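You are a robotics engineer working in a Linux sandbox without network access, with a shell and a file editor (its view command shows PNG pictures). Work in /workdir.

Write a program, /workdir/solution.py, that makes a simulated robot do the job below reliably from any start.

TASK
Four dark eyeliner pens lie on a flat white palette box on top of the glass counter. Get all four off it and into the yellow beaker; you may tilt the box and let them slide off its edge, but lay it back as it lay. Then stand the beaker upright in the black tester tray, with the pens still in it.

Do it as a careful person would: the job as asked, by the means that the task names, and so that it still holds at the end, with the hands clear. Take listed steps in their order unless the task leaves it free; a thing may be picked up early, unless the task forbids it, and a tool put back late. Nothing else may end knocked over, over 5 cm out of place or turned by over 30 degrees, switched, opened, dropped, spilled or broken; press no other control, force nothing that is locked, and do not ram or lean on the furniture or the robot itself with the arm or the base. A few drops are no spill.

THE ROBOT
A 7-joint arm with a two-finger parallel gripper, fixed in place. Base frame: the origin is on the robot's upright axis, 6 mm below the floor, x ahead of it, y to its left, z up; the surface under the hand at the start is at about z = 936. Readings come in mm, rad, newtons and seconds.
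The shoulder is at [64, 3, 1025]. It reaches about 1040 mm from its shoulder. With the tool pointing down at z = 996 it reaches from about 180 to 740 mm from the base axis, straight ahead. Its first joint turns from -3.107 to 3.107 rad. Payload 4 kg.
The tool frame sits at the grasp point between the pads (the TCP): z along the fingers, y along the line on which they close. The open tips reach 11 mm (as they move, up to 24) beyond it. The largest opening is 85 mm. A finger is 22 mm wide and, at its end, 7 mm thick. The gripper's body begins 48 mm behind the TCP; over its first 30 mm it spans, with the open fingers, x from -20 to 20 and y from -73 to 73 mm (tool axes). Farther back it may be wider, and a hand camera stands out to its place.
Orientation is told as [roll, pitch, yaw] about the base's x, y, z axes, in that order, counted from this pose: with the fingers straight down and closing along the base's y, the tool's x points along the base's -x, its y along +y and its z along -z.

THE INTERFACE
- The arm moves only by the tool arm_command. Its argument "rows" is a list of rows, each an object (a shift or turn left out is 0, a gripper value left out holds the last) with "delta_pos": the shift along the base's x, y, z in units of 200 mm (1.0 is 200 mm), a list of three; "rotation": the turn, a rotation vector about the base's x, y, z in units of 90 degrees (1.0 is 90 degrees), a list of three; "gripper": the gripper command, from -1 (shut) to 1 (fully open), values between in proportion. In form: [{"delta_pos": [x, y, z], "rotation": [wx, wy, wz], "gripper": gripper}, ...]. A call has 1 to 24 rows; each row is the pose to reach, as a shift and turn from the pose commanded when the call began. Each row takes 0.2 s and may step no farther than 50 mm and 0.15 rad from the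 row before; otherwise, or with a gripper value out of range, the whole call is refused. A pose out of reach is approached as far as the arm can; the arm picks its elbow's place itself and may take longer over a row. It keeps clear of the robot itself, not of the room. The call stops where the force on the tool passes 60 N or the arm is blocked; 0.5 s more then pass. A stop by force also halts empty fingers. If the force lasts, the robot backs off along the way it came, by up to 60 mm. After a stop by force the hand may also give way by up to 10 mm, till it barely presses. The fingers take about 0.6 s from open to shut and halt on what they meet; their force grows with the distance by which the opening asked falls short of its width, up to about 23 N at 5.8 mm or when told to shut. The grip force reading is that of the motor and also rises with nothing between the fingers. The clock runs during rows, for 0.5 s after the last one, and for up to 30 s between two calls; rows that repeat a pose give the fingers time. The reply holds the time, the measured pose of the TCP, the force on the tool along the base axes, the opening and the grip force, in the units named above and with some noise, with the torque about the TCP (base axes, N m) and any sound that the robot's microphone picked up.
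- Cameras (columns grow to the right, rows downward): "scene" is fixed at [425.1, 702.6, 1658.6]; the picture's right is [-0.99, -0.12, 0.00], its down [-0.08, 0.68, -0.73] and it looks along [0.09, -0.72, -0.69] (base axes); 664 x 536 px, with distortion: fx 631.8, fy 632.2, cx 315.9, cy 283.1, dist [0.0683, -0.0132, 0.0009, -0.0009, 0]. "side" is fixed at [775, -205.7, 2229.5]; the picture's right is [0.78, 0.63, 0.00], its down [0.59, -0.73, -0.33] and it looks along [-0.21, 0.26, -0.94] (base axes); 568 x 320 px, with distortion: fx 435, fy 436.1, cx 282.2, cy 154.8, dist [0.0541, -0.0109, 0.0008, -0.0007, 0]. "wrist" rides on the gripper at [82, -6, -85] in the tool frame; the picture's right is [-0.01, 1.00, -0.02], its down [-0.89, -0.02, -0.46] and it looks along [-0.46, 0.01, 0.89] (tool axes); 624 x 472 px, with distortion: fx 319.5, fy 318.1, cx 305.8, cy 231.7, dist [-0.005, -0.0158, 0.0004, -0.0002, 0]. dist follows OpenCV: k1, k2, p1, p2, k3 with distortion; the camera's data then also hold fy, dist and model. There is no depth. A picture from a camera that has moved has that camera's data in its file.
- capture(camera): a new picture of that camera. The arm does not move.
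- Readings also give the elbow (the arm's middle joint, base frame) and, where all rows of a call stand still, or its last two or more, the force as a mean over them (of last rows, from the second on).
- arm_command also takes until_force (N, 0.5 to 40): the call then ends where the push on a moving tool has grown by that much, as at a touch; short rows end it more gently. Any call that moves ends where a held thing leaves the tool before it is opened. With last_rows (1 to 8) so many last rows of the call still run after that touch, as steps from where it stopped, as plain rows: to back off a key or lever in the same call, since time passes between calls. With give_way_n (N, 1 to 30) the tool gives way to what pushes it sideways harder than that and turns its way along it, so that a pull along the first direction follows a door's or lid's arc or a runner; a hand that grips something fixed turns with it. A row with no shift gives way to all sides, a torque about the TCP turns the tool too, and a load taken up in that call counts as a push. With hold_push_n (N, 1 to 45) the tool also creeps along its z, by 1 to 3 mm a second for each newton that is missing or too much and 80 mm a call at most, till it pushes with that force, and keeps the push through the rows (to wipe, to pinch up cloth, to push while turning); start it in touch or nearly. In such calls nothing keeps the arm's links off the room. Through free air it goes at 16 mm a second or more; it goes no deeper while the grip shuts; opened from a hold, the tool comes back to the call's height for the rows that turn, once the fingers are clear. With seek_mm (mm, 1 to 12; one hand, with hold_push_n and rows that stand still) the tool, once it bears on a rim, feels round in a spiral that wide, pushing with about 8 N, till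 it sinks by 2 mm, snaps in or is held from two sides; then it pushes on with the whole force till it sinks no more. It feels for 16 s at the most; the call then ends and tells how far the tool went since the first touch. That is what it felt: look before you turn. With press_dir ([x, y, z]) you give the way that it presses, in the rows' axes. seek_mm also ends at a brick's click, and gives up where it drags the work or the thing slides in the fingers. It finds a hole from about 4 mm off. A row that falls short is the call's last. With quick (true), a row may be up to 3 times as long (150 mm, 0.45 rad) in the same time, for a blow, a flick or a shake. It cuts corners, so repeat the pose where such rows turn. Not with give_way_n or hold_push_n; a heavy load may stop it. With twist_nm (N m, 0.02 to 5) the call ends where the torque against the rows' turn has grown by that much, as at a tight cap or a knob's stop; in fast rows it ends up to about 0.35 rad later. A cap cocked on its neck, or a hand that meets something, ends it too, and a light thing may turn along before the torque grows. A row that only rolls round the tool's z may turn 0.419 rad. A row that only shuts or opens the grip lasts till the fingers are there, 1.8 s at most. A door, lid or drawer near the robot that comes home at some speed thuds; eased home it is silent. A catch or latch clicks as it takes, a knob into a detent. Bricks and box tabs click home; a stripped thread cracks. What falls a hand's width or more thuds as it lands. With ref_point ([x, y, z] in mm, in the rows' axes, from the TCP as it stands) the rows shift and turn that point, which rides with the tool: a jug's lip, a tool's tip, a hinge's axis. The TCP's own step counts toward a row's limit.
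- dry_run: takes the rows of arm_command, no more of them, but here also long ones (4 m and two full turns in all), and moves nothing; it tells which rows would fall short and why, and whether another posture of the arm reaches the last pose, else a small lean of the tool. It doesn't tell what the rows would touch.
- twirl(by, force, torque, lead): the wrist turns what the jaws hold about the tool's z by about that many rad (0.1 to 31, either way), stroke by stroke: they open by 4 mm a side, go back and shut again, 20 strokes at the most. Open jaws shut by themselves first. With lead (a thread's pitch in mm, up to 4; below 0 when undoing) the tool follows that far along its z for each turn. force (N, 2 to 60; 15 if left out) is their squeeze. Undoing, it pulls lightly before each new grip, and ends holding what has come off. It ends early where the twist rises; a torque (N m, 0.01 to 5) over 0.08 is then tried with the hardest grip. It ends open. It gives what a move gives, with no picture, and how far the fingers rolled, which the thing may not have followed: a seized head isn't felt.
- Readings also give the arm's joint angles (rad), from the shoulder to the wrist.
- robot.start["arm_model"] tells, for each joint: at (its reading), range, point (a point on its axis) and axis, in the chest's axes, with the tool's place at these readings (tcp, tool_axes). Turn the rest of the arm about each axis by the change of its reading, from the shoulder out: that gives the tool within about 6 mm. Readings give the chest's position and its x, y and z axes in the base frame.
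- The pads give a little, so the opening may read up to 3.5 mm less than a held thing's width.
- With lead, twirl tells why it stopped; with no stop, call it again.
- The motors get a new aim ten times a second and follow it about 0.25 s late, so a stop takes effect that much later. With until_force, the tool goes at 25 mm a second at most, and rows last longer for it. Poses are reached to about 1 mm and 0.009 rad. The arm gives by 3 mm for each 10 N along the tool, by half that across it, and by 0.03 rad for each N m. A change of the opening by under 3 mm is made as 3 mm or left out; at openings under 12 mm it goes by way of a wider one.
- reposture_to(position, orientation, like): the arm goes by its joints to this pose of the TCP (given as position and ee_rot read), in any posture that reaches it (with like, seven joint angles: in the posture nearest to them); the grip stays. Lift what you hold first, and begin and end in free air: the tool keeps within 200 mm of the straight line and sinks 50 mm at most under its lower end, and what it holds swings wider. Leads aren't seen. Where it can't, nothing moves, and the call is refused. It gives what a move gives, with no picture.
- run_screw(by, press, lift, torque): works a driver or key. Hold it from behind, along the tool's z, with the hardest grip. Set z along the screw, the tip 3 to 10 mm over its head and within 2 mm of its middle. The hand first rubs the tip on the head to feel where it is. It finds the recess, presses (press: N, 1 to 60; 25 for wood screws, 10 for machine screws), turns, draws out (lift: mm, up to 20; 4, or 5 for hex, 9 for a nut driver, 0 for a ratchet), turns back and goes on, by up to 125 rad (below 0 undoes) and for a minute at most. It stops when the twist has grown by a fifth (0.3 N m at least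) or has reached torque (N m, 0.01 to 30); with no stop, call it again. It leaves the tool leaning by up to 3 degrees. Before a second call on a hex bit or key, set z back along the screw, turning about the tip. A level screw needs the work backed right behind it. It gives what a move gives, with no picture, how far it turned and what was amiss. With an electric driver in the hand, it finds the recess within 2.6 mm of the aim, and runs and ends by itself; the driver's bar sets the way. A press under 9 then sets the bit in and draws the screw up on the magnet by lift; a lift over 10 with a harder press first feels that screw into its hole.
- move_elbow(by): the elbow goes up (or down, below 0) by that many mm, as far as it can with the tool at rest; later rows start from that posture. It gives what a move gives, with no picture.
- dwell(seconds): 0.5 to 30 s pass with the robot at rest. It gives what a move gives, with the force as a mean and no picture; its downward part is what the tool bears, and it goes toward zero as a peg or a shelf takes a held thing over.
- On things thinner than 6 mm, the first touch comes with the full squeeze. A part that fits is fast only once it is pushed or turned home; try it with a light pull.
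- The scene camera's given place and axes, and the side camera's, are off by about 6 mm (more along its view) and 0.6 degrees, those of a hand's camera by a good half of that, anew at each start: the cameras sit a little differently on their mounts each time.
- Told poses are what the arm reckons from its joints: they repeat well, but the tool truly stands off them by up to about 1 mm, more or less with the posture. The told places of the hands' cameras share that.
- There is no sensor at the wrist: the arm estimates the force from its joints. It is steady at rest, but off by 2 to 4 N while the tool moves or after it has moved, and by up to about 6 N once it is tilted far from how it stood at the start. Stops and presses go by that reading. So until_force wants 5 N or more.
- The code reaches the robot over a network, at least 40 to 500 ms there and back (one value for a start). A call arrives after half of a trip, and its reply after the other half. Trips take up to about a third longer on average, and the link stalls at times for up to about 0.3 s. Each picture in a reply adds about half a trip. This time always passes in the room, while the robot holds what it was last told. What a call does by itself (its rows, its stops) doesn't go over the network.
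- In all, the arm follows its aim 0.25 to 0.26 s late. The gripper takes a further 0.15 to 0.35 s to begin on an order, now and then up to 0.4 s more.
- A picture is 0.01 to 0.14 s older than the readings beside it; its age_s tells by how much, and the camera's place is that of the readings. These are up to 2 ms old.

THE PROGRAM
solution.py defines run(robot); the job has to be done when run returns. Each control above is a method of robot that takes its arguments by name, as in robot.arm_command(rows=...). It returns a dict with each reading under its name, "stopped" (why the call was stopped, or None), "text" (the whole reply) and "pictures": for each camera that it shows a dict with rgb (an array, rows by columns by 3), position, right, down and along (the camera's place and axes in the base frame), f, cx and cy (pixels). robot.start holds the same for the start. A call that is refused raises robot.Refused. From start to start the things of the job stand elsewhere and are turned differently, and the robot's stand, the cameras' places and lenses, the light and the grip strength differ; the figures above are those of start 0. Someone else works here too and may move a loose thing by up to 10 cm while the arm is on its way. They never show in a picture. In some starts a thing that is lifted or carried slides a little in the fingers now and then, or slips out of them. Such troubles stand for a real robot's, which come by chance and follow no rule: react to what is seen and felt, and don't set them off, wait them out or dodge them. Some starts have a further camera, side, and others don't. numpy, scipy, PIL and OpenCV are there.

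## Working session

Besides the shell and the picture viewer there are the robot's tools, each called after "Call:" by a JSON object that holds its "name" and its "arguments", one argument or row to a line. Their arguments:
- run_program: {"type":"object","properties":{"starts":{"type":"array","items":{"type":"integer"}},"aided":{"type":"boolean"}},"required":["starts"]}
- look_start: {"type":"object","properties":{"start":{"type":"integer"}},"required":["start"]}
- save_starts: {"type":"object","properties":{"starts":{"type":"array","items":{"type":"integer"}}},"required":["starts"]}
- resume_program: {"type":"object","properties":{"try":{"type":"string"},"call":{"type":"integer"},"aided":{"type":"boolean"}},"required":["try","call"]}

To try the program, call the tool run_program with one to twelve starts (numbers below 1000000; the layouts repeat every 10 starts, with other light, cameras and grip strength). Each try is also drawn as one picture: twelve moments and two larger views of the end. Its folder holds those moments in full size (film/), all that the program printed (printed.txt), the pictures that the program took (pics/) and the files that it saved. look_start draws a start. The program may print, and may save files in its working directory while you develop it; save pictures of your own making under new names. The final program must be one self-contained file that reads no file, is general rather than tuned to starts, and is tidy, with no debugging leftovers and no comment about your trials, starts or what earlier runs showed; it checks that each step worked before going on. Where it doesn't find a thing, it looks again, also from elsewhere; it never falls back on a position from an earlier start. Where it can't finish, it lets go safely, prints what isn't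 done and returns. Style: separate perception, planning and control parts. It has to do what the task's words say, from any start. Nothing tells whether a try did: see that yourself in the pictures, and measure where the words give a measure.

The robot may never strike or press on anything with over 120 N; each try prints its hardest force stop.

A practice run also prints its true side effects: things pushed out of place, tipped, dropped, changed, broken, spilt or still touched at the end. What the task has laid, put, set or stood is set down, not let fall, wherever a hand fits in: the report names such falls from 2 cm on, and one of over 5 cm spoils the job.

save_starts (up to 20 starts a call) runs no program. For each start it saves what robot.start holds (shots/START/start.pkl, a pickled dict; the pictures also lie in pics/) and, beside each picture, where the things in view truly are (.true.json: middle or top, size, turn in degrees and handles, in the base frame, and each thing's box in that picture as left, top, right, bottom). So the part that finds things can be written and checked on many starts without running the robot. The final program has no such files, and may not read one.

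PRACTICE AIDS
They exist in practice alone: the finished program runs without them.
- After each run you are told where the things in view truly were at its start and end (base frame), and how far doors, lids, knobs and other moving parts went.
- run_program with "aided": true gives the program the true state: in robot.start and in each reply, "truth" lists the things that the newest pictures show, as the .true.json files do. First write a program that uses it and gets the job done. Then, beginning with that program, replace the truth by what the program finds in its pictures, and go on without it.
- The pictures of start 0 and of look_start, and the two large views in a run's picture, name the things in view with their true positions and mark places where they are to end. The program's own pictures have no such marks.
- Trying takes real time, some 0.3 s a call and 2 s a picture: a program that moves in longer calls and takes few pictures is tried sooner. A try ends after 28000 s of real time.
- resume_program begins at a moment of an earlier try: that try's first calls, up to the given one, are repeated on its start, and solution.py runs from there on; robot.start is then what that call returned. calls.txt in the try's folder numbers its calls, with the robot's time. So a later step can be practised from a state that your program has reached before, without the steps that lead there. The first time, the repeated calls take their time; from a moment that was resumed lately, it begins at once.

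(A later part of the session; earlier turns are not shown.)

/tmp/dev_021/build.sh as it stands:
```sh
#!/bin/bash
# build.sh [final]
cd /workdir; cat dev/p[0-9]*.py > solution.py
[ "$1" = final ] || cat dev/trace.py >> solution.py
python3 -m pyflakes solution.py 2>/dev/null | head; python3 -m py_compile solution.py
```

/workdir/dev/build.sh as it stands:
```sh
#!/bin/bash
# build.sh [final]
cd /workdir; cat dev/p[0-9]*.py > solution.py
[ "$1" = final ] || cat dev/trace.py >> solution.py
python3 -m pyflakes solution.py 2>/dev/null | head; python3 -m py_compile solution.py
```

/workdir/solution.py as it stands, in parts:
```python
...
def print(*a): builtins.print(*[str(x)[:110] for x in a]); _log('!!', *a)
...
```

View /workdir/runs/023_start40/film.png

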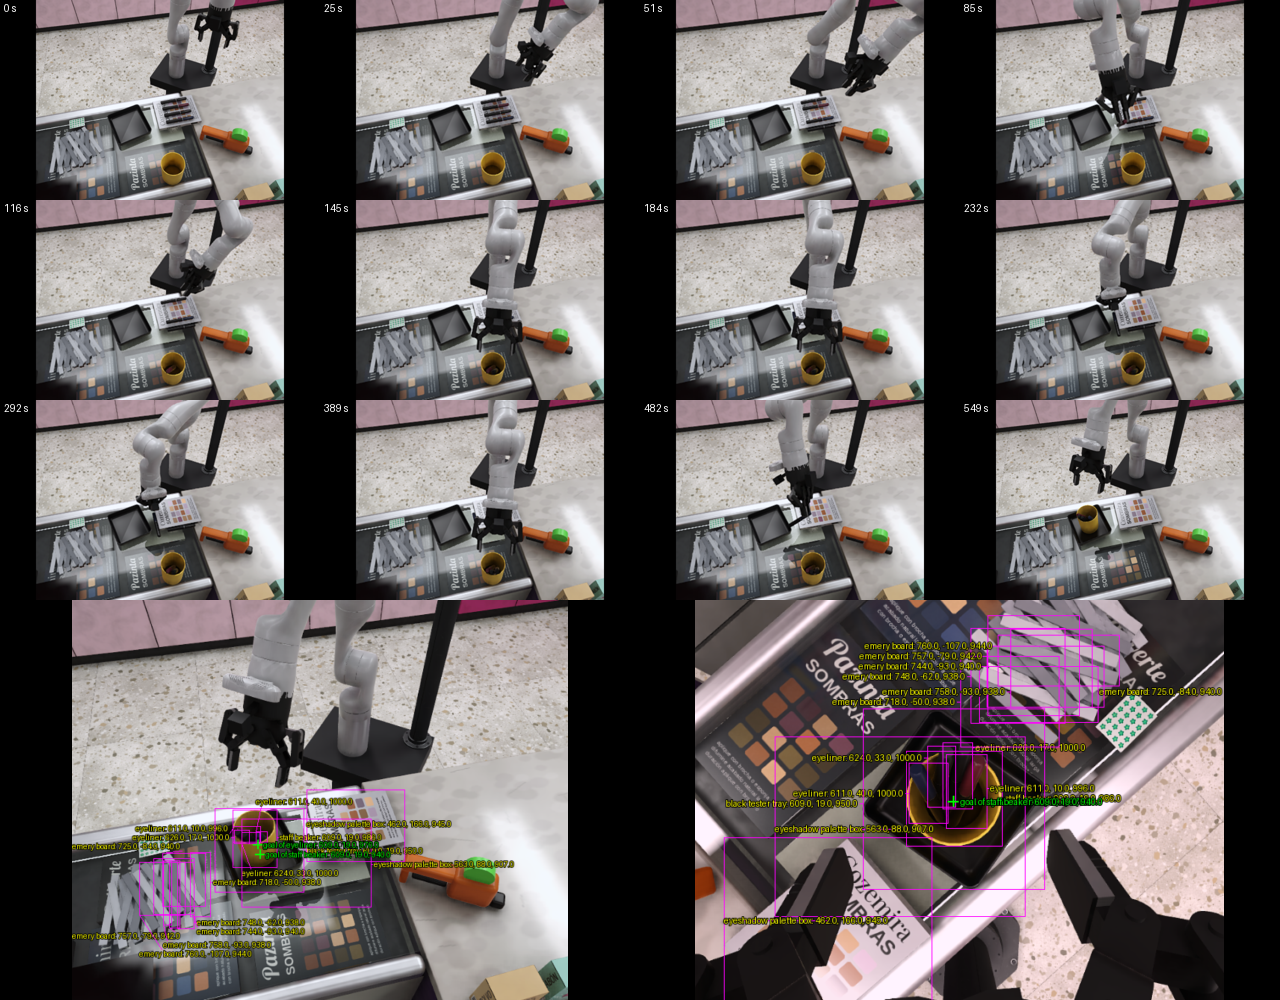

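```bash
cd /workdir && cat dev/p1_view.py dev/p2_beaker.py
```

```text
# ======================================================================================
# Perception: pictures and cameras
# ======================================================================================

class View:
    """A picture with its camera's geometry; `tool` and `opening` are given for the hand camera."""

    def __init__(self, picture, tool=None, opening=FULL_OPENING):
        self.rgb = np.ascontiguousarray(picture["rgb"], np.uint8)
        self.shape = self.rgb.shape[:2]
        self.focal = np.array([picture["f"], picture.get("fy", picture["f"])], float)
        self.middle = np.array([picture["cx"], picture["cy"]], float)
        self.dist = np.array(picture.get("dist", np.zeros(5)), float)
        self.told_position = np.array(picture["position"], float)
        self.told_axes = np.array([picture[name] for name in ("right", "down", "along")], float)
        self.position, self.axes = self.told_position, self.told_axes
        self.tool = tool
        green = cv2.GaussianBlur(self.rgb[..., 1].astype(np.float32), (0, 0), 0.6)
        self.shade = np.log(green + 10)
        self.clear = np.ones(self.shape, np.float32)
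        if tool is not None:
            for part in self._hand_parts(opening):
                self.hide(tool.to_base(part))

    @staticmethod
    def _hand_parts(opening):
        """Generous convex covers of the fingers, their links and the palm, in tool axes."""
        inner, tip = opening / 2 - 3, fingertip_reach(opening) + 4
        heel = tip - PAD_LENGTH
        pad = np.vstack([lattice([-15, 15], [inner, inner + 13], [tip]),
                         lattice([-15, 15], [inner, inner + 20], [heel - 6])])
        link = np.vstack([lattice([-18, 18], [inner + 3, inner + 26], [heel - 2]),
                          lattice([-20, 21], [5, 68], [-55, -110])])
        palm = lattice([-22, 22], [-45, 45], [-48, -110])
        return [pad, link, pad * [1, -1, 1], link * [1, -1, 1], palm]

    @cached_property
    def usual_shade(self):
        return float(np.percentile(self.shade[self.clear > 0], 70))

    @cached_property
    def yellowness(self):
        """The saturation of yellow once the colour cast is taken out; 0 for other hues."""
        rgb = cv2.GaussianBlur(self.rgb.astype(np.float32), (0, 0), 0.8)
        high, low = rgb.max(axis=2), rgb.min(axis=2)
        grey = (low > 0.7 * high) & (high > 50) & (high < 245)
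        if grey.sum() > 500:
            cast = rgb[grey].mean(axis=0)
            rgb *= cast.mean() / cast
        red, green, blue = rgb.transpose(2, 0, 1)
        hue = (green - blue) / np.maximum(red - blue, 1)
        return np.where((hue > 0.6) & (hue < 1.2), (green - blue) / (green + 12), 0)

    @cached_property
    def yellow(self):
        return (self.yellowness > 0.3).astype(np.float32)

    def corrected(self, error):
        """The camera's place and axes, given its mounting error (shift and turn, camera axes)."""
        return (self.told_position + error[:3] @ self.told_axes,
                Rotation.from_rotvec(error[3:]).as_matrix() @ self.told_axes)

    def correct(self, error):
        self.position, self.axes = self.corrected(error)
        return self

    def project(self, points):
        local = (np.asarray(points) - self.position) @ self.axes.T
        depth = np.maximum(local[..., 2], 5.0)
        x, y = local[..., 0] / depth, local[..., 1] / depth
        k1, k2, p1, p2, k3 = self.dist
        r2 = np.minimum(x * x + y * y, 2.2)
        gain = 1 + r2 * (k1 + r2 * (k2 + r2 * k3))
        bent = np.stack([x * gain + 2 * p1 * x * y + p2 * (r2 + 2 * x * x),
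                         y * gain + 2 * p2 * x * y + p1 * (r2 + 2 * y * y)], axis=-1)
        return np.clip(bent * self.focal + self.middle, -2e4, 2e4)

    def bearings(self, pixels):
        """Unit lines of sight in the camera's own axes."""
        matrix = np.array([[self.focal[0], 0, self.middle[0]],
                           [0, self.focal[1], self.middle[1]], [0, 0, 1]])
        flat = cv2.undistortPoints(np.array(pixels, float).reshape(-1, 1, 2), matrix, self.dist)
        return unit(np.column_stack([flat[:, 0], np.ones(len(flat))]))

    def rays(self, pixels):
        return self.bearings(pixels) @ self.axes

    def onto_plane(self, pixels, z):
        rays = self.rays(pixels)
        return self.position + rays * ((z - self.position[2]) / np.minimum(rays[:, 2:], -0.05))

    def pixel_size(self, point):
        return float((point - self.position) @ self.axes[2] / self.focal[0])

    def sample(self, image, points):
        """An image's values where the points appear, and whether they are in plain sight."""
        pixels = self.project(points).astype(np.float32)
        grid = pixels.reshape(len(pixels), -1, 2)
        values, clear = (cv2.remap(layer, grid, None, cv2.INTER_LINEAR).reshape(pixels.shape[:-1])
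                         for layer in (image, self.clear))
        return values, clear > 0.99

    def shades(self, points):
        return self.sample(self.shade, points)

    def sees(self, points):
        return self.shades(points)[1]

    def hide(self, points):
        """Take what lies behind a convex body as not seen."""
        self.clear[self.silhouette(points)] = 0
        return self

    def silhouette(self, points):
        mask = np.zeros(self.shape, np.uint8)
        hull = cv2.convexHull(np.round(self.project(points)).astype(np.int32))
        return cv2.fillConvexPoly(mask, hull, 1).astype(bool)

    def from_above(self, centre, half_size, step):
        """The shades on a level square round `centre` and where they are seen; columns along x."""
        ticks = np.arange(-round(half_size / step), round(half_size / step) + 1) * step
        points = centre + np.stack(np.meshgrid(ticks, ticks, [0.0]), axis=-1)[:, :, 0]
        return self.shades(points)


def match_features(views):
    """For each pair of views, the bearings of the spots that both show."""
    sift = cv2.SIFT_create(900, enable_precise_upscale=True)
    found = []
    for view in views:
        grey = cv2.cvtColor(view.rgb, cv2.COLOR_RGB2GRAY)
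        spots, looks = sift.detectAndCompute(grey, view.clear.astype(np.uint8))
        if len(spots) >= 10:
            found.append((view, view.bearings([spot.pt for spot in spots]), looks))
    pairs = []
    for (one, sights_1, looks_1), (two, sights_2, looks_2) in itertools.combinations(found, 2):
        good = [best for best, second in cv2.BFMatcher().knnMatch(looks_1, looks_2, k=2)
                if best.distance < 0.7 * second.distance]
        if len(good) >= 10 and np.linalg.norm(one.position - two.position) > 40:
            pairs.append((one, sights_1[[m.queryIdx for m in good]],
                          two, sights_2[[m.trainIdx for m in good]]))
    return pairs


def cross_rays(origin_1, rays_1, origin_2, rays_2):
    """Where pairs of rays pass closest: the ranges along both, and the signed gaps."""
    normal = np.cross(rays_1, rays_2)
    square = np.maximum((normal ** 2).sum(axis=1), 1e-9)
    base = origin_2 - origin_1
    range_1 = (np.cross(base, rays_2) * normal).sum(axis=1) / square
    range_2 = (np.cross(base, rays_1) * normal).sum(axis=1) / square
    return range_1, range_2, normal @ base / np.sqrt(square)


def estimate_mounting_error(views):
    """The hand camera's mounting error that makes its lines of sight from several poses meet."""
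    pairs = match_features(views)
    spread = np.array([2.5, 2.5, 3.5, 0.005, 0.005, 0.005])

    def misfit(scaled):
        parts = []
        for one, sights_1, two, sights_2 in pairs:
            origin_1, axes_1 = one.corrected(scaled * spread)
            origin_2, axes_2 = two.corrected(scaled * spread)
            range_1, range_2, gap = cross_rays(origin_1, sights_1 @ axes_1,
                                               origin_2, sights_2 @ axes_2)
            noise = 0.3 + 0.001 * np.clip(np.hypot(range_1, range_2), 200, 3000)
            tamed = np.sign(gap) * np.sqrt(1 - 1 / (1 + (gap / noise / 3) ** 2)) * 3
            parts.append(tamed * np.sqrt(min(1.0, 12 / len(gap))))
        return np.concatenate(parts + [scaled * 0.5])

    return least_squares(misfit, np.zeros(6), max_nfev=40).x * spread


def climb(rate, start, steps, rounds=10):
    """Maximise `rate`, which scores rows of parameters, by sampling in a shrinking cloud."""
    random = np.random.default_rng(0)
    best, spread = np.array(start, float), np.array(steps, float)
    for _ in range(rounds):
        cloud = best + spread * random.standard_normal((160, len(best)))
        cloud[0] = best
        elite = cloud[np.argsort(rate(cloud))[-16:]]
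        best, spread = elite.mean(axis=0), 0.25 * spread + 0.8 * elite.std(axis=0)
    return best, float(rate(best[None])[0])


# ======================================================================================
# Perception: the beaker
# ======================================================================================

LEAST_COVER_OF_A_PEN = 20
USUAL_COVER_OF_A_PEN = 65


def yellow_patches(view, pixel_size):
    """Masks of the solid yellow patches, at several levels of saturation."""
    def disc(diameter):
        size = max(3, int(diameter / pixel_size) | 1)
        return cv2.getStructuringElement(cv2.MORPH_ELLIPSE, (size, size))

    for threshold in (0.32, 0.42, 0.52):
        mask = (view.yellowness > threshold).astype(np.uint8)
        mask = cv2.morphologyEx(mask, cv2.MORPH_CLOSE, disc(3))
        mask = cv2.morphologyEx(mask, cv2.MORPH_OPEN, disc(7))
        for contour in cv2.findContours(mask, cv2.RETR_EXTERNAL, cv2.CHAIN_APPROX_NONE)[0]:
            if cv2.contourArea(contour) * pixel_size ** 2 > 1200:
                yield cv2.fillConvexPoly(np.zeros_like(mask), cv2.convexHull(contour), 1) > 0


def spot_beakers(view, model):
    """Yellow patches shaped like an upright beaker, as (likeness, beaker), the best first."""
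    z = model.foot[2] + model.height / 2

    def place_of(mask):
        return view.onto_plane([np.argwhere(mask).mean(axis=0)[::-1]], z)[0]

    found = []
    for patch in yellow_patches(view, max(view.position[2] - z, 150) / view.focal[0]):
        seen_at = place_of(patch)
        beaker, likeness = replace(model, foot=at_height(seen_at, model.foot[2])), 0.0
        for _ in range(4):
            shape = view.silhouette(beaker.outline()) & (view.clear > 0)
            if not shape.any():
                break
            likeness = (shape & patch).sum() / (shape | patch).sum()
            beaker = beaker.shifted(at_height(seen_at - place_of(shape), 0))
        if likeness > 0.62 and 250 < np.hypot(*beaker.foot[:2]) < 1000:
            found.append((likeness, beaker))
    return sorted(found, key=lambda item: -item[0])


def spot_rim(view, model):
    """The beaker, shifted to where a view best shows a yellow ring of its rim's size."""
    ticks = np.arange(-150, 151, 2)
    shifts = lattice(ticks, ticks, [0]).reshape(len(ticks), len(ticks), 3)
    yellow, _ = view.sample(view.yellow, at_height(model.foot, model.rim_z) + shifts)
    off_rim = np.linalg.norm(shifts[50:-50, 50:-50], axis=2) - model.radius
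    fit = cv2.filter2D(yellow, -1, -np.sign(off_rim) * (np.abs(off_rim) < 6))
    return model.shifted(shifts.reshape(-1, 3)[np.argmax(fit)])


def guess_beaker(views, model):
    """The rough place of the beaker on which the views agree best."""
    found = [item for view in views for item in spot_beakers(view, model)]
    groups = [[(likeness, other) for likeness, other in found
               if flat_distance(other.foot, beaker.foot) < 70] for _, beaker in found]
    if not groups:
        return None
    best = max(groups, key=lambda group: sum(likeness ** 4 for likeness, _ in group))
    return replace(model, foot=np.mean([beaker.foot for _, beaker in best], axis=0))


def outline_rays(view, beaker):
    """Lines of sight that graze the beaker: the outer edge of the yellow near its outline."""
    hull = cv2.convexHull(view.project(beaker.outline()).astype(np.float32))[:, 0]
    closed = np.vstack([hull, hull[:1]])
    run = np.r_[0, np.cumsum(np.linalg.norm(np.diff(closed, axis=0), axis=1))]
    stations = np.linspace(0, run[-1], 140, endpoint=False)
    points = np.column_stack([np.interp(stations, run, closed[:, k]) for k in (0, 1)])
    outward = unit(np.roll(points, -1, axis=0) - np.roll(points, 1, axis=0))[:, ::-1] * [1, -1]
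    outward *= np.sign(((points - points.mean(axis=0)) * outward).sum(axis=1))[:, None]
    span = 12 / view.pixel_size(beaker.foot + UP * beaker.height / 2)
    offsets = np.arange(-span - 4, span + 4, 0.5)
    lines = (points[:, None] + offsets[:, None] * outward[:, None]).astype(np.float32)

    def along(image):
        return cv2.remap(image.astype(np.float32), lines, None, cv2.INTER_LINEAR)

    yellow, clear = along(view.yellow), along(view.clear)
    chroma = along(view.rgb[..., :2].min(axis=2)) - along(view.rgb[..., 2])
    pixels = []
    for line, inside, seen, colour in zip(lines, yellow, clear, chroma):
        edge = int(np.argmax(np.cumsum(inside - 0.5)))
        if 8 <= edge < len(offsets) - 8 and seen[edge - 6:edge + 7].min() > 0.99:
            fall = np.maximum(-np.diff(colour[edge - 6:edge + 7]), 0) ** 2 + 1e-6
            pixels.append(np.average(line[edge - 6:edge + 6] + line[edge - 5:edge + 7], 0, fall) / 2)
    return view.rays(pixels) if pixels else np.zeros((0, 3))


def grazing_gaps(origin, rays, beaker):
    """By how much rays miss the beaker's outline; negative where they cut into it."""
    shares = np.linspace(0, 1, 24)
    slopes = (rays[:, :2] / np.minimum(rays[:, 2:], -0.02))[:, None]
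    drops = (beaker.foot[2] + shares * beaker.height - origin[2])[:, None]
    off_axis = origin[:2] + slopes * drops - beaker.foot[:2]
    radii = beaker.radius * (beaker.TAPER + (1 - beaker.TAPER) * shares)
    slant = (unit(off_axis) * slopes).sum(axis=2)
    return ((np.linalg.norm(off_axis, axis=2) - radii) / np.sqrt(1 + slant ** 2)).min(axis=1)


def fit_beaker(views, guess, with_size=False):
    """Fit an upright beaker to the yellow outlines; None where they don't bear it out."""
    first = np.r_[guess.foot, guess.height, guess.radius]
    free = 5 if with_size else 2
    doubt = np.array([200, 200, 30, 30, 10])[:free]

    def build(values):
        values = np.r_[values, first[free:]]
        return Beaker(values[:3], values[3], values[4])

    def gaps(values, rays):
        return np.concatenate([grazing_gaps(view.position, some, build(values))
                               for view, some in zip(views, rays)])

    values = first[:free]
    for tolerance in (6.0, 2.0, 0.7):
        rays = [outline_rays(view, build(values)) for view in views]
        values = least_squares(lambda v: np.r_[gaps(v, rays), (v - first[:free]) / doubt], values,
                               loss="cauchy", f_scale=tolerance, max_nfev=30).x
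    agreeing = np.abs(gaps(values, rays)) < 2.0
    if agreeing.sum() < 35 * len(views) or agreeing.mean() < 0.55:
        return None
    return replace(build(values), score=agreeing.sum())


def find_beaker(view, known):
    """The beaker in one view, where it was last seen or else wherever it now stands."""
    guesses = [known, spot_rim(view, known)] + [guess for _, guess in spot_beakers(view, known)]
    fits = (fit_beaker([view], guess) for guess in guesses)
    return max(filter(None, fits), key=lambda fit: fit.score, default=None)


def rim_offset(view, beaker):
    """How far off its expected place a close view from above shows the rim; infinite if not at all."""
    yellow = cv2.GaussianBlur(view.yellow, (0, 0), 3)
    ring = level(np.arange(0, 360, 6) * DEG)[:, None] * (beaker.radius + np.array([[-1.5], [1.5]]))

    def rate(shifts):
        values, _ = view.sample(yellow, at_height(beaker.foot, beaker.rim_z) + shifts[:, None, None] + ring)
        return (values[..., 0] - values[..., 1]).mean(axis=1)

    trials = lattice(np.arange(-20, 21, 2), np.arange(-20, 21, 2), np.arange(-48, 33, 4))
    shift, score = climb(rate, trials[np.argmax(rate(trials))], [1, 1, 2], rounds=3)
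    return float(np.linalg.norm(shift)) if score > 0.27 else np.inf


def covered_spots(view, beaker):
    """Where a view from above shows pens in the beaker's mouth: offsets from its middle, 2 mm apart."""
    rgb = cv2.GaussianBlur(view.rgb.astype(np.float32), (0, 0), 1.5)
    ticks = np.arange(-44, 45, 2)
    offsets = lattice(ticks, ticks, [0])
    offsets = offsets[np.linalg.norm(offsets, axis=1) < beaker.radius - 3]
    blueness, _ = view.sample(rgb[..., 2] / (rgb[..., 1] + 3), at_height(beaker.foot, beaker.rim_z) + offsets)
    return offsets[blueness > np.percentile(blueness, 25) + 0.25]
```

```bash
cd /workdir && cat dev/p3_pens.py dev/p4_tray.py
```

```text
# ======================================================================================
# Perception: the pens
# ======================================================================================

PEN_SCORE = 0.42
CLEAR_PEN_SCORE = 0.6


def contrast(step):
    return step / (np.abs(step) + 0.2)


def pen_cues(view, ends, on_black=False):
    """How well rods (rows of two ends) show a pen's flanks, ring and ends, and how blotchy they are.

    One of the flanks may be that of another pen which lies alongside.
    """
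    first, span = ends[:, 0], ends[:, 1] - ends[:, 0]
    length = np.linalg.norm(span, axis=1)[:, None, None]
    along = unit(span)
    across = unit(np.cross(along, first - view.position))
    facing = np.cross(along, across)
    radius = 0.92 * Pen.SLENDERNESS * length
    margin = max(1.2, 1.3 * view.pixel_size(ends.mean(axis=(0, 1))))

    def probe(ahead, aside, out=0.0):
        ahead, aside, out = np.broadcast_arrays(ahead, aside, out)
        points = first[:, None, None] + sum(amount[..., None] * axis[:, None, None] for amount, axis
                                            in ((ahead, along), (aside, across), (out, facing)))
        return view.shades(points)

    shares = np.r_[np.linspace(0.06, 0.35, 7), np.linspace(0.47, 0.95, 11)][:, None]
    width = radius * np.interp(shares, [0.05, 0.3], [0.86, 1.0])
    shade, seen = probe(shares * length, width * [-1, -1, -0.45, 0, 0.45, 1, 1, -4, 4]
                        + margin * np.array([-1, 0.8, 0, 0, 0, -0.8, 1, -2, 2]))
    seen = seen[..., :7].all(axis=2)
    count = np.maximum(seen.sum(axis=1), 14)

    def side_means(steps):
        return (contrast(steps) * seen[..., None]).sum(axis=1) / count[:, None]

    if on_black:
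        sides = side_means(shade[..., [2, 4]] - np.minimum(shade[..., [0, 6]], shade[..., [1, 5]]))
        weaker = sides.min(axis=1)
    else:
        sides = side_means(shade[..., [0, 6]] - shade[..., [1, 5]])
        beyond = side_means(shade[..., 7:] - shade[..., 2:5].mean(axis=2, keepdims=True) - 0.3)
        weaker = np.maximum(sides.min(axis=1), 0.95 * sides.max(axis=1) * beyond.min(axis=1).clip(0))
    flanks = 0.25 * sides.max(axis=1) + 0.75 * weaker
    jumps = np.abs(np.diff(shade[..., 2:5], axis=1)).mean(axis=2) * (seen[:, 1:] & seen[:, :-1])
    blotches = np.clip(jumps - 0.06, 0, 0.3).sum(axis=1) / count

    shade, seen = probe(Pen.RING_AT * length + (margin + 2) * np.array([[-1], [0], [1]]),
                        radius * [-0.55, 0, 0.55], radius * [0.83, 1, 0.83])
    ring = 1.25 * contrast(0.4 * (shade[:, 1] - shade[:, [0, 2]].max(axis=1))).mean(axis=1) * seen[:, 1, 1]

    cosines = (unit(ends - view.position) * along[:, None]).sum(axis=2).repeat(2, axis=1)[..., None]
    bulge = 0.5 * radius * np.abs(cosines) / np.sqrt(1.01 - cosines ** 2)
    shade, seen = probe(length * [[0], [0], [1], [1]] + bulge * [[-1], [-1], [1], [1]]
                        + (margin + 0.3) * np.array([[-1], [1], [1], [-1]]), radius * [-0.4, 0, 0.4])
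    steps = (shade[:, 0::2] - shade[:, 1::2]) * (-1 if on_black else 1)
    tips = (contrast(steps) * seen[:, 0::2]).mean(axis=(1, 2))
    return flanks, ring, tips, blotches


def pen_scores(view, ends, on_black=False):
    flanks, ring, tips, blotches = pen_cues(view, ends, on_black)
    return 0.35 * flanks + 0.2 * ring + 0.3 * np.minimum(flanks, ring) + 0.15 * tips - 2 * blotches


def ring_spots(view, centre, half_size):
    """The places of short bright dashes across dark stretches, on a level plane."""
    shade, seen = view.from_above(centre, half_size, 1.0)
    x, y = np.meshgrid(np.arange(-22, 23), np.arange(-22, 23))
    responses = []
    for heading in np.arange(0, 180, 10) * DEG:
        ahead = np.abs(x * np.cos(heading) + y * np.sin(heading))
        aside = np.abs(y * np.cos(heading) - x * np.sin(heading))
        dash = (np.clip(1.2 - ahead, 0, 1) * (aside < 4))[17:-17, 17:-17]
        smooth = cv2.filter2D(shade, -1, (dash / dash.sum()).astype(np.float32))
        stretch = (aside < 0.55) & (ahead > 4) & (ahead < 22)
        responses.append(smooth - cv2.dilate(smooth, stretch.astype(np.uint8)))
    best = np.max(responses, axis=0) * seen
    rows, columns = np.nonzero((best > 0.05) & (best == cv2.dilate(best, np.ones((9, 9), np.uint8))))
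    strongest = np.argsort(-best[rows, columns])[:110]
    rows, columns = rows[strongest], columns[strongest]
    return centre + np.column_stack([columns - len(best) // 2, rows - len(best) // 2, 0 * rows])


def grounds_at(tray, point):
    """Whether a pen there may lie on black: within the tray, unless glare lightens its floor."""
    return (False, True) if tray is not None and tray.outside(point) < 0 else (False,)


def settle_pen(view, pen, on_black):
    """Shift, turn and stretch a level pen till it fits one view best."""
    def build(rows):
        half = level(heading_of(pen.direction) + rows[:, 2]) * (pen.length + rows[:, 3:]) / 2
        centre = pen.centre + rows[:, :1] * pen.direction + rows[:, 1:2] * np.cross(UP, pen.direction)
        return np.stack([centre - half, centre + half], axis=1)

    def rate(rows):
        return pen_scores(view, build(rows), on_black) - 2 * (rows[:, 3] / pen.length) ** 2

    best, _ = climb(rate, np.zeros(4), [1, 1, 1.5 * DEG, 0], rounds=4)
    stretches = best + np.outer(np.linspace(-0.14, 0.14, 29) * pen.length, [0.5 - Pen.RING_AT, 0, 0, 1])
    best, score = climb(rate, stretches[np.argmax(rate(stretches))], [0.6, 0.5, 0.5 * DEG, 1], rounds=4)
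    return Pen(build(best[None])[0], score)


def distinct(pens):
    """Of pens that are the same one, keep the clearest; the clearest of all comes first."""
    kept = []
    for pen in sorted(pens, key=lambda pen: -pen.score):
        if not any(other.is_same(pen) for other in kept):
            kept.append(pen)
    return kept


def pens_through(view, ring, on_black):
    """The likeliest pens with their ring near a place."""
    def build(rows):
        along = level(rows[:, 0])
        places = ring + rows[:, 1:2] * np.cross(UP, along) + rows[:, 2:] * along
        return places[:, None] + along[:, None] * Pen.USUAL_LENGTH * (np.array([[0], [1]]) - Pen.RING_AT)

    headings = np.arange(0, 180, 3) * DEG
    flanks, _, _, blotches = pen_cues(
        view, build(lattice(np.r_[headings, headings + np.pi], [-3, -1.5, 0, 1.5, 3], [0])), on_black)
    fit = (flanks - blotches).reshape(2, len(headings), -1).max(axis=(0, 2))
    peaks = (fit > max(0.25, 0.7 * fit.max())) & (fit >= np.roll(fit, 1)) & (fit >= np.roll(fit, -1))
    for way in np.r_[headings[peaks], headings[peaks] + np.pi]:
        rods = build(lattice(way + np.arange(-3, 4, 1.5) * DEG, np.arange(-4, 5), np.arange(-4, 5)))
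        scores = pen_scores(view, rods, on_black)
        if scores.max() > 0.6 * PEN_SCORE:
            yield settle_pen(view, Pen(rods[np.argmax(scores)]), on_black)


def find_pens(view, z, tray=None, near=None):
    """The pens that a view shows lying at about height z, or just those near a place."""
    centre = view.onto_plane([view.middle], z)[0] if near is None else at_height(near, z)
    half_size = min(330, 0.55 * view.shape[1] * view.pixel_size(centre)) if near is None else 45
    return distinct([pen for ring in ring_spots(view, centre + 5 * UP, half_size) - 5 * UP
                     for on_black in grounds_at(tray, ring)
                     for pen in pens_through(view, ring, on_black) if pen.score > PEN_SCORE])


def nearest_pen(pens, pen):
    """Of some pens, the one that may be a given one seen from elsewhere."""
    near = [other for other in pens if flat_distance(other.centre, pen.centre) < 26]
    return min(near, key=lambda other: flat_distance(other.centre, pen.centre), default=None)


def shows_whole(view, pen):
    flanks = np.outer([-2, 2], pen.radius * np.cross(UP, pen.direction))
    return bool(view.sees(np.linspace(*pen.ends, 9)[:, None] + flanks).all())


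def locate_pen(view, other, pen, surface_z, tray):
    """A pen seen in one view, with its ends at the heights where the other view shows them."""
    sights = (pen.ends - view.position) / (pen.ends[:, 2:] - view.position[2])

    def build(rows):
        levels = rows[:, :1] + rows[:, 1:] * [-1, 1]
        return pen.ends + sights * (levels - pen.ends[:, 2])[..., None]

    def rate(rows):
        scores = [pen_scores(other, build(rows), on_black) for on_black in grounds_at(tray, pen.centre)]
        return np.max(scores, axis=0) - 0.004 * np.abs(rows[:, 1])

    trials = lattice(surface_z + np.arange(-20, 50, 1.5), np.arange(-16, 17, 2))
    best, score = climb(rate, trials[np.argmax(rate(trials))], [1, 1], rounds=3)
    if score < 0.8 * PEN_SCORE or best[0] < surface_z - 8:
        return None
    return Pen(build(best[None])[0], pen.score)


def find_held_pen(view, pen, pivot):
    """The pen between the pads, in tool axes: it may have slid, and swung about `pivot`."""
    def build(rows):
        turns = Rotation.from_rotvec(rows[:, 1:] * [0, 1, 0]).as_matrix()
        slid = pen.ends - pivot + rows[:, :1, None] * pen.direction
        return pivot + slid @ turns.transpose(0, 2, 1)

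    def rate(rows):
        cues = [pen_cues(view, view.tool.to_base(build(rows) + [0, aside, 0])) for aside in (-1, 0, 1)]
        fit = np.max([0.5 * flanks + 0.25 * ring + 0.5 * tips - blotches
                      for flanks, ring, tips, blotches in cues], axis=0)
        return fit - 0.001 * np.abs(rows[:, 0]) - 0.05 * np.abs(rows[:, 1])

    trials = lattice(np.arange(-45, 19, 1.0), np.arange(-45, 16, 1.5) * DEG)
    best, score = climb(rate, trials[np.argmax(rate(trials))], [0.7, DEG], rounds=3)
    ends = build(best[None])[0]
    return Pen(ends, score) if score > 0.55 and np.abs(ends - pen.ends).max() > 5 else pen


# ======================================================================================
# Perception: the tray, the box and other things
# ======================================================================================

TRAY_SCORE = 0.58
BOX_SCORE = 0.2


def rim_shades(view, rows):
    """The shades just outside and within the sides of rectangles (rows of x, y, z, heading, half sizes)."""
    normals = level(rows[:, 3:4] + np.arange(4) * np.pi / 2)
    halves = rows[:, [4, 5, 4, 5]]
    middles = rows[:, None, :3] + normals * halves[..., None]
    spans = np.roll(normals, 1, axis=1) * (np.roll(halves, 1, axis=1) - 16)[..., None]
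    edges = middles[:, :, None] + spans[:, :, None] * np.linspace(-1, 1, 16)[:, None]
    margin = max(1.5, 1.5 * view.pixel_size(rows[0, :3]))
    points = edges[:, :, :, None] + normals[:, :, None, None] * np.array([[margin], [-margin], [-9], [-14]])
    shade, seen = view.shades(points)
    return shade, seen.all(axis=3)


def tray_scores(view, rows):
    """How well rectangles show a black, plain rim."""
    shade, seen = rim_shades(view, rows)
    black = np.clip((view.usual_shade - 0.5 - shade[..., 1:].mean(axis=3)) / 0.4, 0, 1)
    sides = (contrast(shade[..., 0] - shade[..., 1]) * black * seen).sum(axis=2)
    sides /= np.maximum(seen.sum(axis=2), 10)
    return (sides.mean(axis=1) + sides.min(axis=1)) / 2


def dark_squares(view, z):
    """Places and headings where a view shows four edges round a dark square of a tray's size."""
    step = 3.0
    centre = view.onto_plane([view.middle], z)[0]
    shade, seen = view.from_above(centre, min(600, 0.6 * view.shape[1] * view.pixel_size(centre)), step)
    black = np.clip((view.usual_shade - 0.5 - shade) / 0.4, 0, 1) * seen
    middle, reach = len(shade) // 2, round(Tray.USUAL_HALF_SIZE / step)
    found = []
    for degrees in range(0, 90, 3):
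        turn = cv2.getRotationMatrix2D((middle, middle), degrees, 1)
        turned, dark = (cv2.warpAffine(image, turn, shade.shape) for image in (shade, black))
        sides = []
        for quarter in range(4):
            image = np.rot90(turned, quarter)
            edge = contrast(np.roll(image, 2, axis=0) - image) * np.rot90(dark, quarter)
            edge = cv2.dilate(cv2.blur(edge, (int(1.5 * reach), 1)), np.ones((7, 1), np.uint8))
            sides.append(np.rot90(np.roll(edge, reach - 1, axis=0), -quarter))
        score = (np.mean(sides, axis=0) + np.min(sides, axis=0)) * cv2.blur(dark, (2 * reach, 2 * reach))
        _, best, _, spot = cv2.minMaxLoc(cv2.blur(score, (3, 3)))
        offset = (np.array(spot) - middle) * step @ level(np.array([degrees, degrees + 90]) * DEG)
        found.append((best, centre + offset, degrees * DEG))
    found.sort(key=lambda item: -item[0])
    return [(place, heading) for _, place, heading in found[:6]]


def settle_tray(view, place, heading):
    """Move each side of a square to the nearby edge, then polish the whole."""
    row = np.r_[place, heading, Tray.USUAL_HALF_SIZE, Tray.USUAL_HALF_SIZE]
    for side in (0, 1, 2, 3):
        outward = np.r_[level(heading + side * np.pi / 2), 0, 1 - side % 2, side % 2] / 2
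        trials = row + np.outer(np.arange(-13, 13.5, 1.0), outward)
        row = trials[np.argmax(tray_scores(view, trials))]
    row, score = climb(lambda rows: tray_scores(view, rows), row, [1, 1, 0, 1.5 * DEG, 1, 1], rounds=5)
    return Tray(row[:3], row[3], row[4:], score)


def find_tray(view, z):
    """The tray in one view, with its rim taken to lie at height z."""
    trays = [settle_tray(view, place, heading) for place, heading in dark_squares(view, z)
             if 250 < np.hypot(*place[:2]) < 900]
    return max((tray for tray in trays if tray.score > TRAY_SCORE), key=lambda tray: tray.score, default=None)


def has_moved(before, after):
    """Whether the cameras that showed the tray clearly both times now show it elsewhere."""
    shifts = [flat_distance(before[camera].rim, after[camera].rim) for camera in before
              if camera in after and before[camera].score > TRAY_SCORE + 0.08]
    return min(shifts, default=0) > 15


def find_box(view, pens, z):
    """The box under a row of pens, with its top taken to lie at height z."""
    if not pens:
        return None
    middle = at_height(np.mean([pen.centre for pen in pens], axis=0), z)
    heading = heading_of(sum(pen.direction * np.sign(pen.direction @ pens[0].direction) for pen in pens))
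    trials = lattice(np.arange(-14, 15, 1.5), np.arange(-4.5, 5, 1.5), np.arange(0.9, 1.11, 0.015))
    rows = np.column_stack([middle + trials[:, :2] @ level([heading, heading + np.pi / 2]),
                            np.full(len(trials), heading), trials[:, 2:] * Box.USUAL_HALF_SIZES])
    shade, seen = rim_shades(view, rows)
    scores = (contrast(shade[..., 1] - shade[..., 0]) * seen).mean(axis=(1, 2))
    best = rows[np.argmax(scores)]
    return Box(best[:3], heading, best[4:], scores.max()) if scores.max() > BOX_SCORE else None


def find_clutter(views, beaker):
    """Points within tall, vividly coloured things: those that look so from every side."""
    points = beaker.foot + lattice(np.arange(-520, 200, 10), np.arange(-450, 450, 10), np.arange(30, 170, 10))
    points = points[flat_distance(points, beaker.foot) > 100].reshape(-1, 14, 3)
    seen_by, vivid_in = 0, 0
    for view in views:
        rgb = view.rgb.astype(np.float32)
        vivid = (rgb.min(axis=2) + 10 < 0.62 * rgb.max(axis=2)).astype(np.uint8)
        values, seen = view.sample(cv2.morphologyEx(vivid, cv2.MORPH_OPEN, np.ones((5, 5))), points)
        seen_by, vivid_in = seen_by + seen, vivid_in + seen * values
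    return cKDTree(points[(vivid_in >= 3) & (vivid_in >= 0.75 * seen_by)])
```

```bash
cd /workdir && dev/build.sh final && python3 - <<'E'
import ast,re,collections
src=open('solution.py').read(); t=ast.parse(src)
names=collections.Counter(re.findall(r'[A-Za-z_]\w*',re.sub(r'"""[\s\S]*?"""|#.*','',src)))
defs=set()
for n in ast.walk(t):
    if isinstance(n,(ast.FunctionDef,ast.ClassDef)): defs.add(n.name)
    if isinstance(n,ast.Name) and isinstance(n.ctx,ast.Store): defs.add(n.id)
    if isinstance(n,ast.Attribute) and isinstance(n.ctx,ast.Store): defs.add(n.attr)
    if isinstance(n,ast.alias): defs.add(n.asname or n.name)
print('once:',[d for d in defs if names[d]<2])
for f in ast.walk(t):
    if isinstance(f,ast.FunctionDef):
        loads={n.id for n in ast.walk(f) if isinstance(n,ast.Name) and isinstance(n.ctx,ast.Load)}
        st={n.id for n in ast.walk(f) if isinstance(n,ast.Name) and isinstance(n.ctx,ast.Store)}|{a.arg for a in f.args.args}
        u=[s for s in st-loads if s not in('_','self','cls')]
        if u: print(f.name,u)
E
grep -n "open(\|pickle\|truth\|imwrite\|print(" solution.py; wc -l solution.py; mkdir -p /tmp/dev_024 && cp dev/p[0-9]*.py /tmp/dev_024/; md5sum solution.py
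```

```text
once: []
1531:                print(f"Setback: {setback}.")
1582:            print(f"Not done: the hand is not clear, as {setback}.")
1586:            print(f"Not done: only {self.stowed} of {PEN_COUNT} pens are known to be in the beaker.")
1588:            print("Not done: the beaker was not seen standing in the tray.")
1590:            print("Done: the pens are in the beaker, and the beaker stands in the tray.")
1765 solution.py
bd1537b5ad239792a9c1eff172cd3046  solution.py
```

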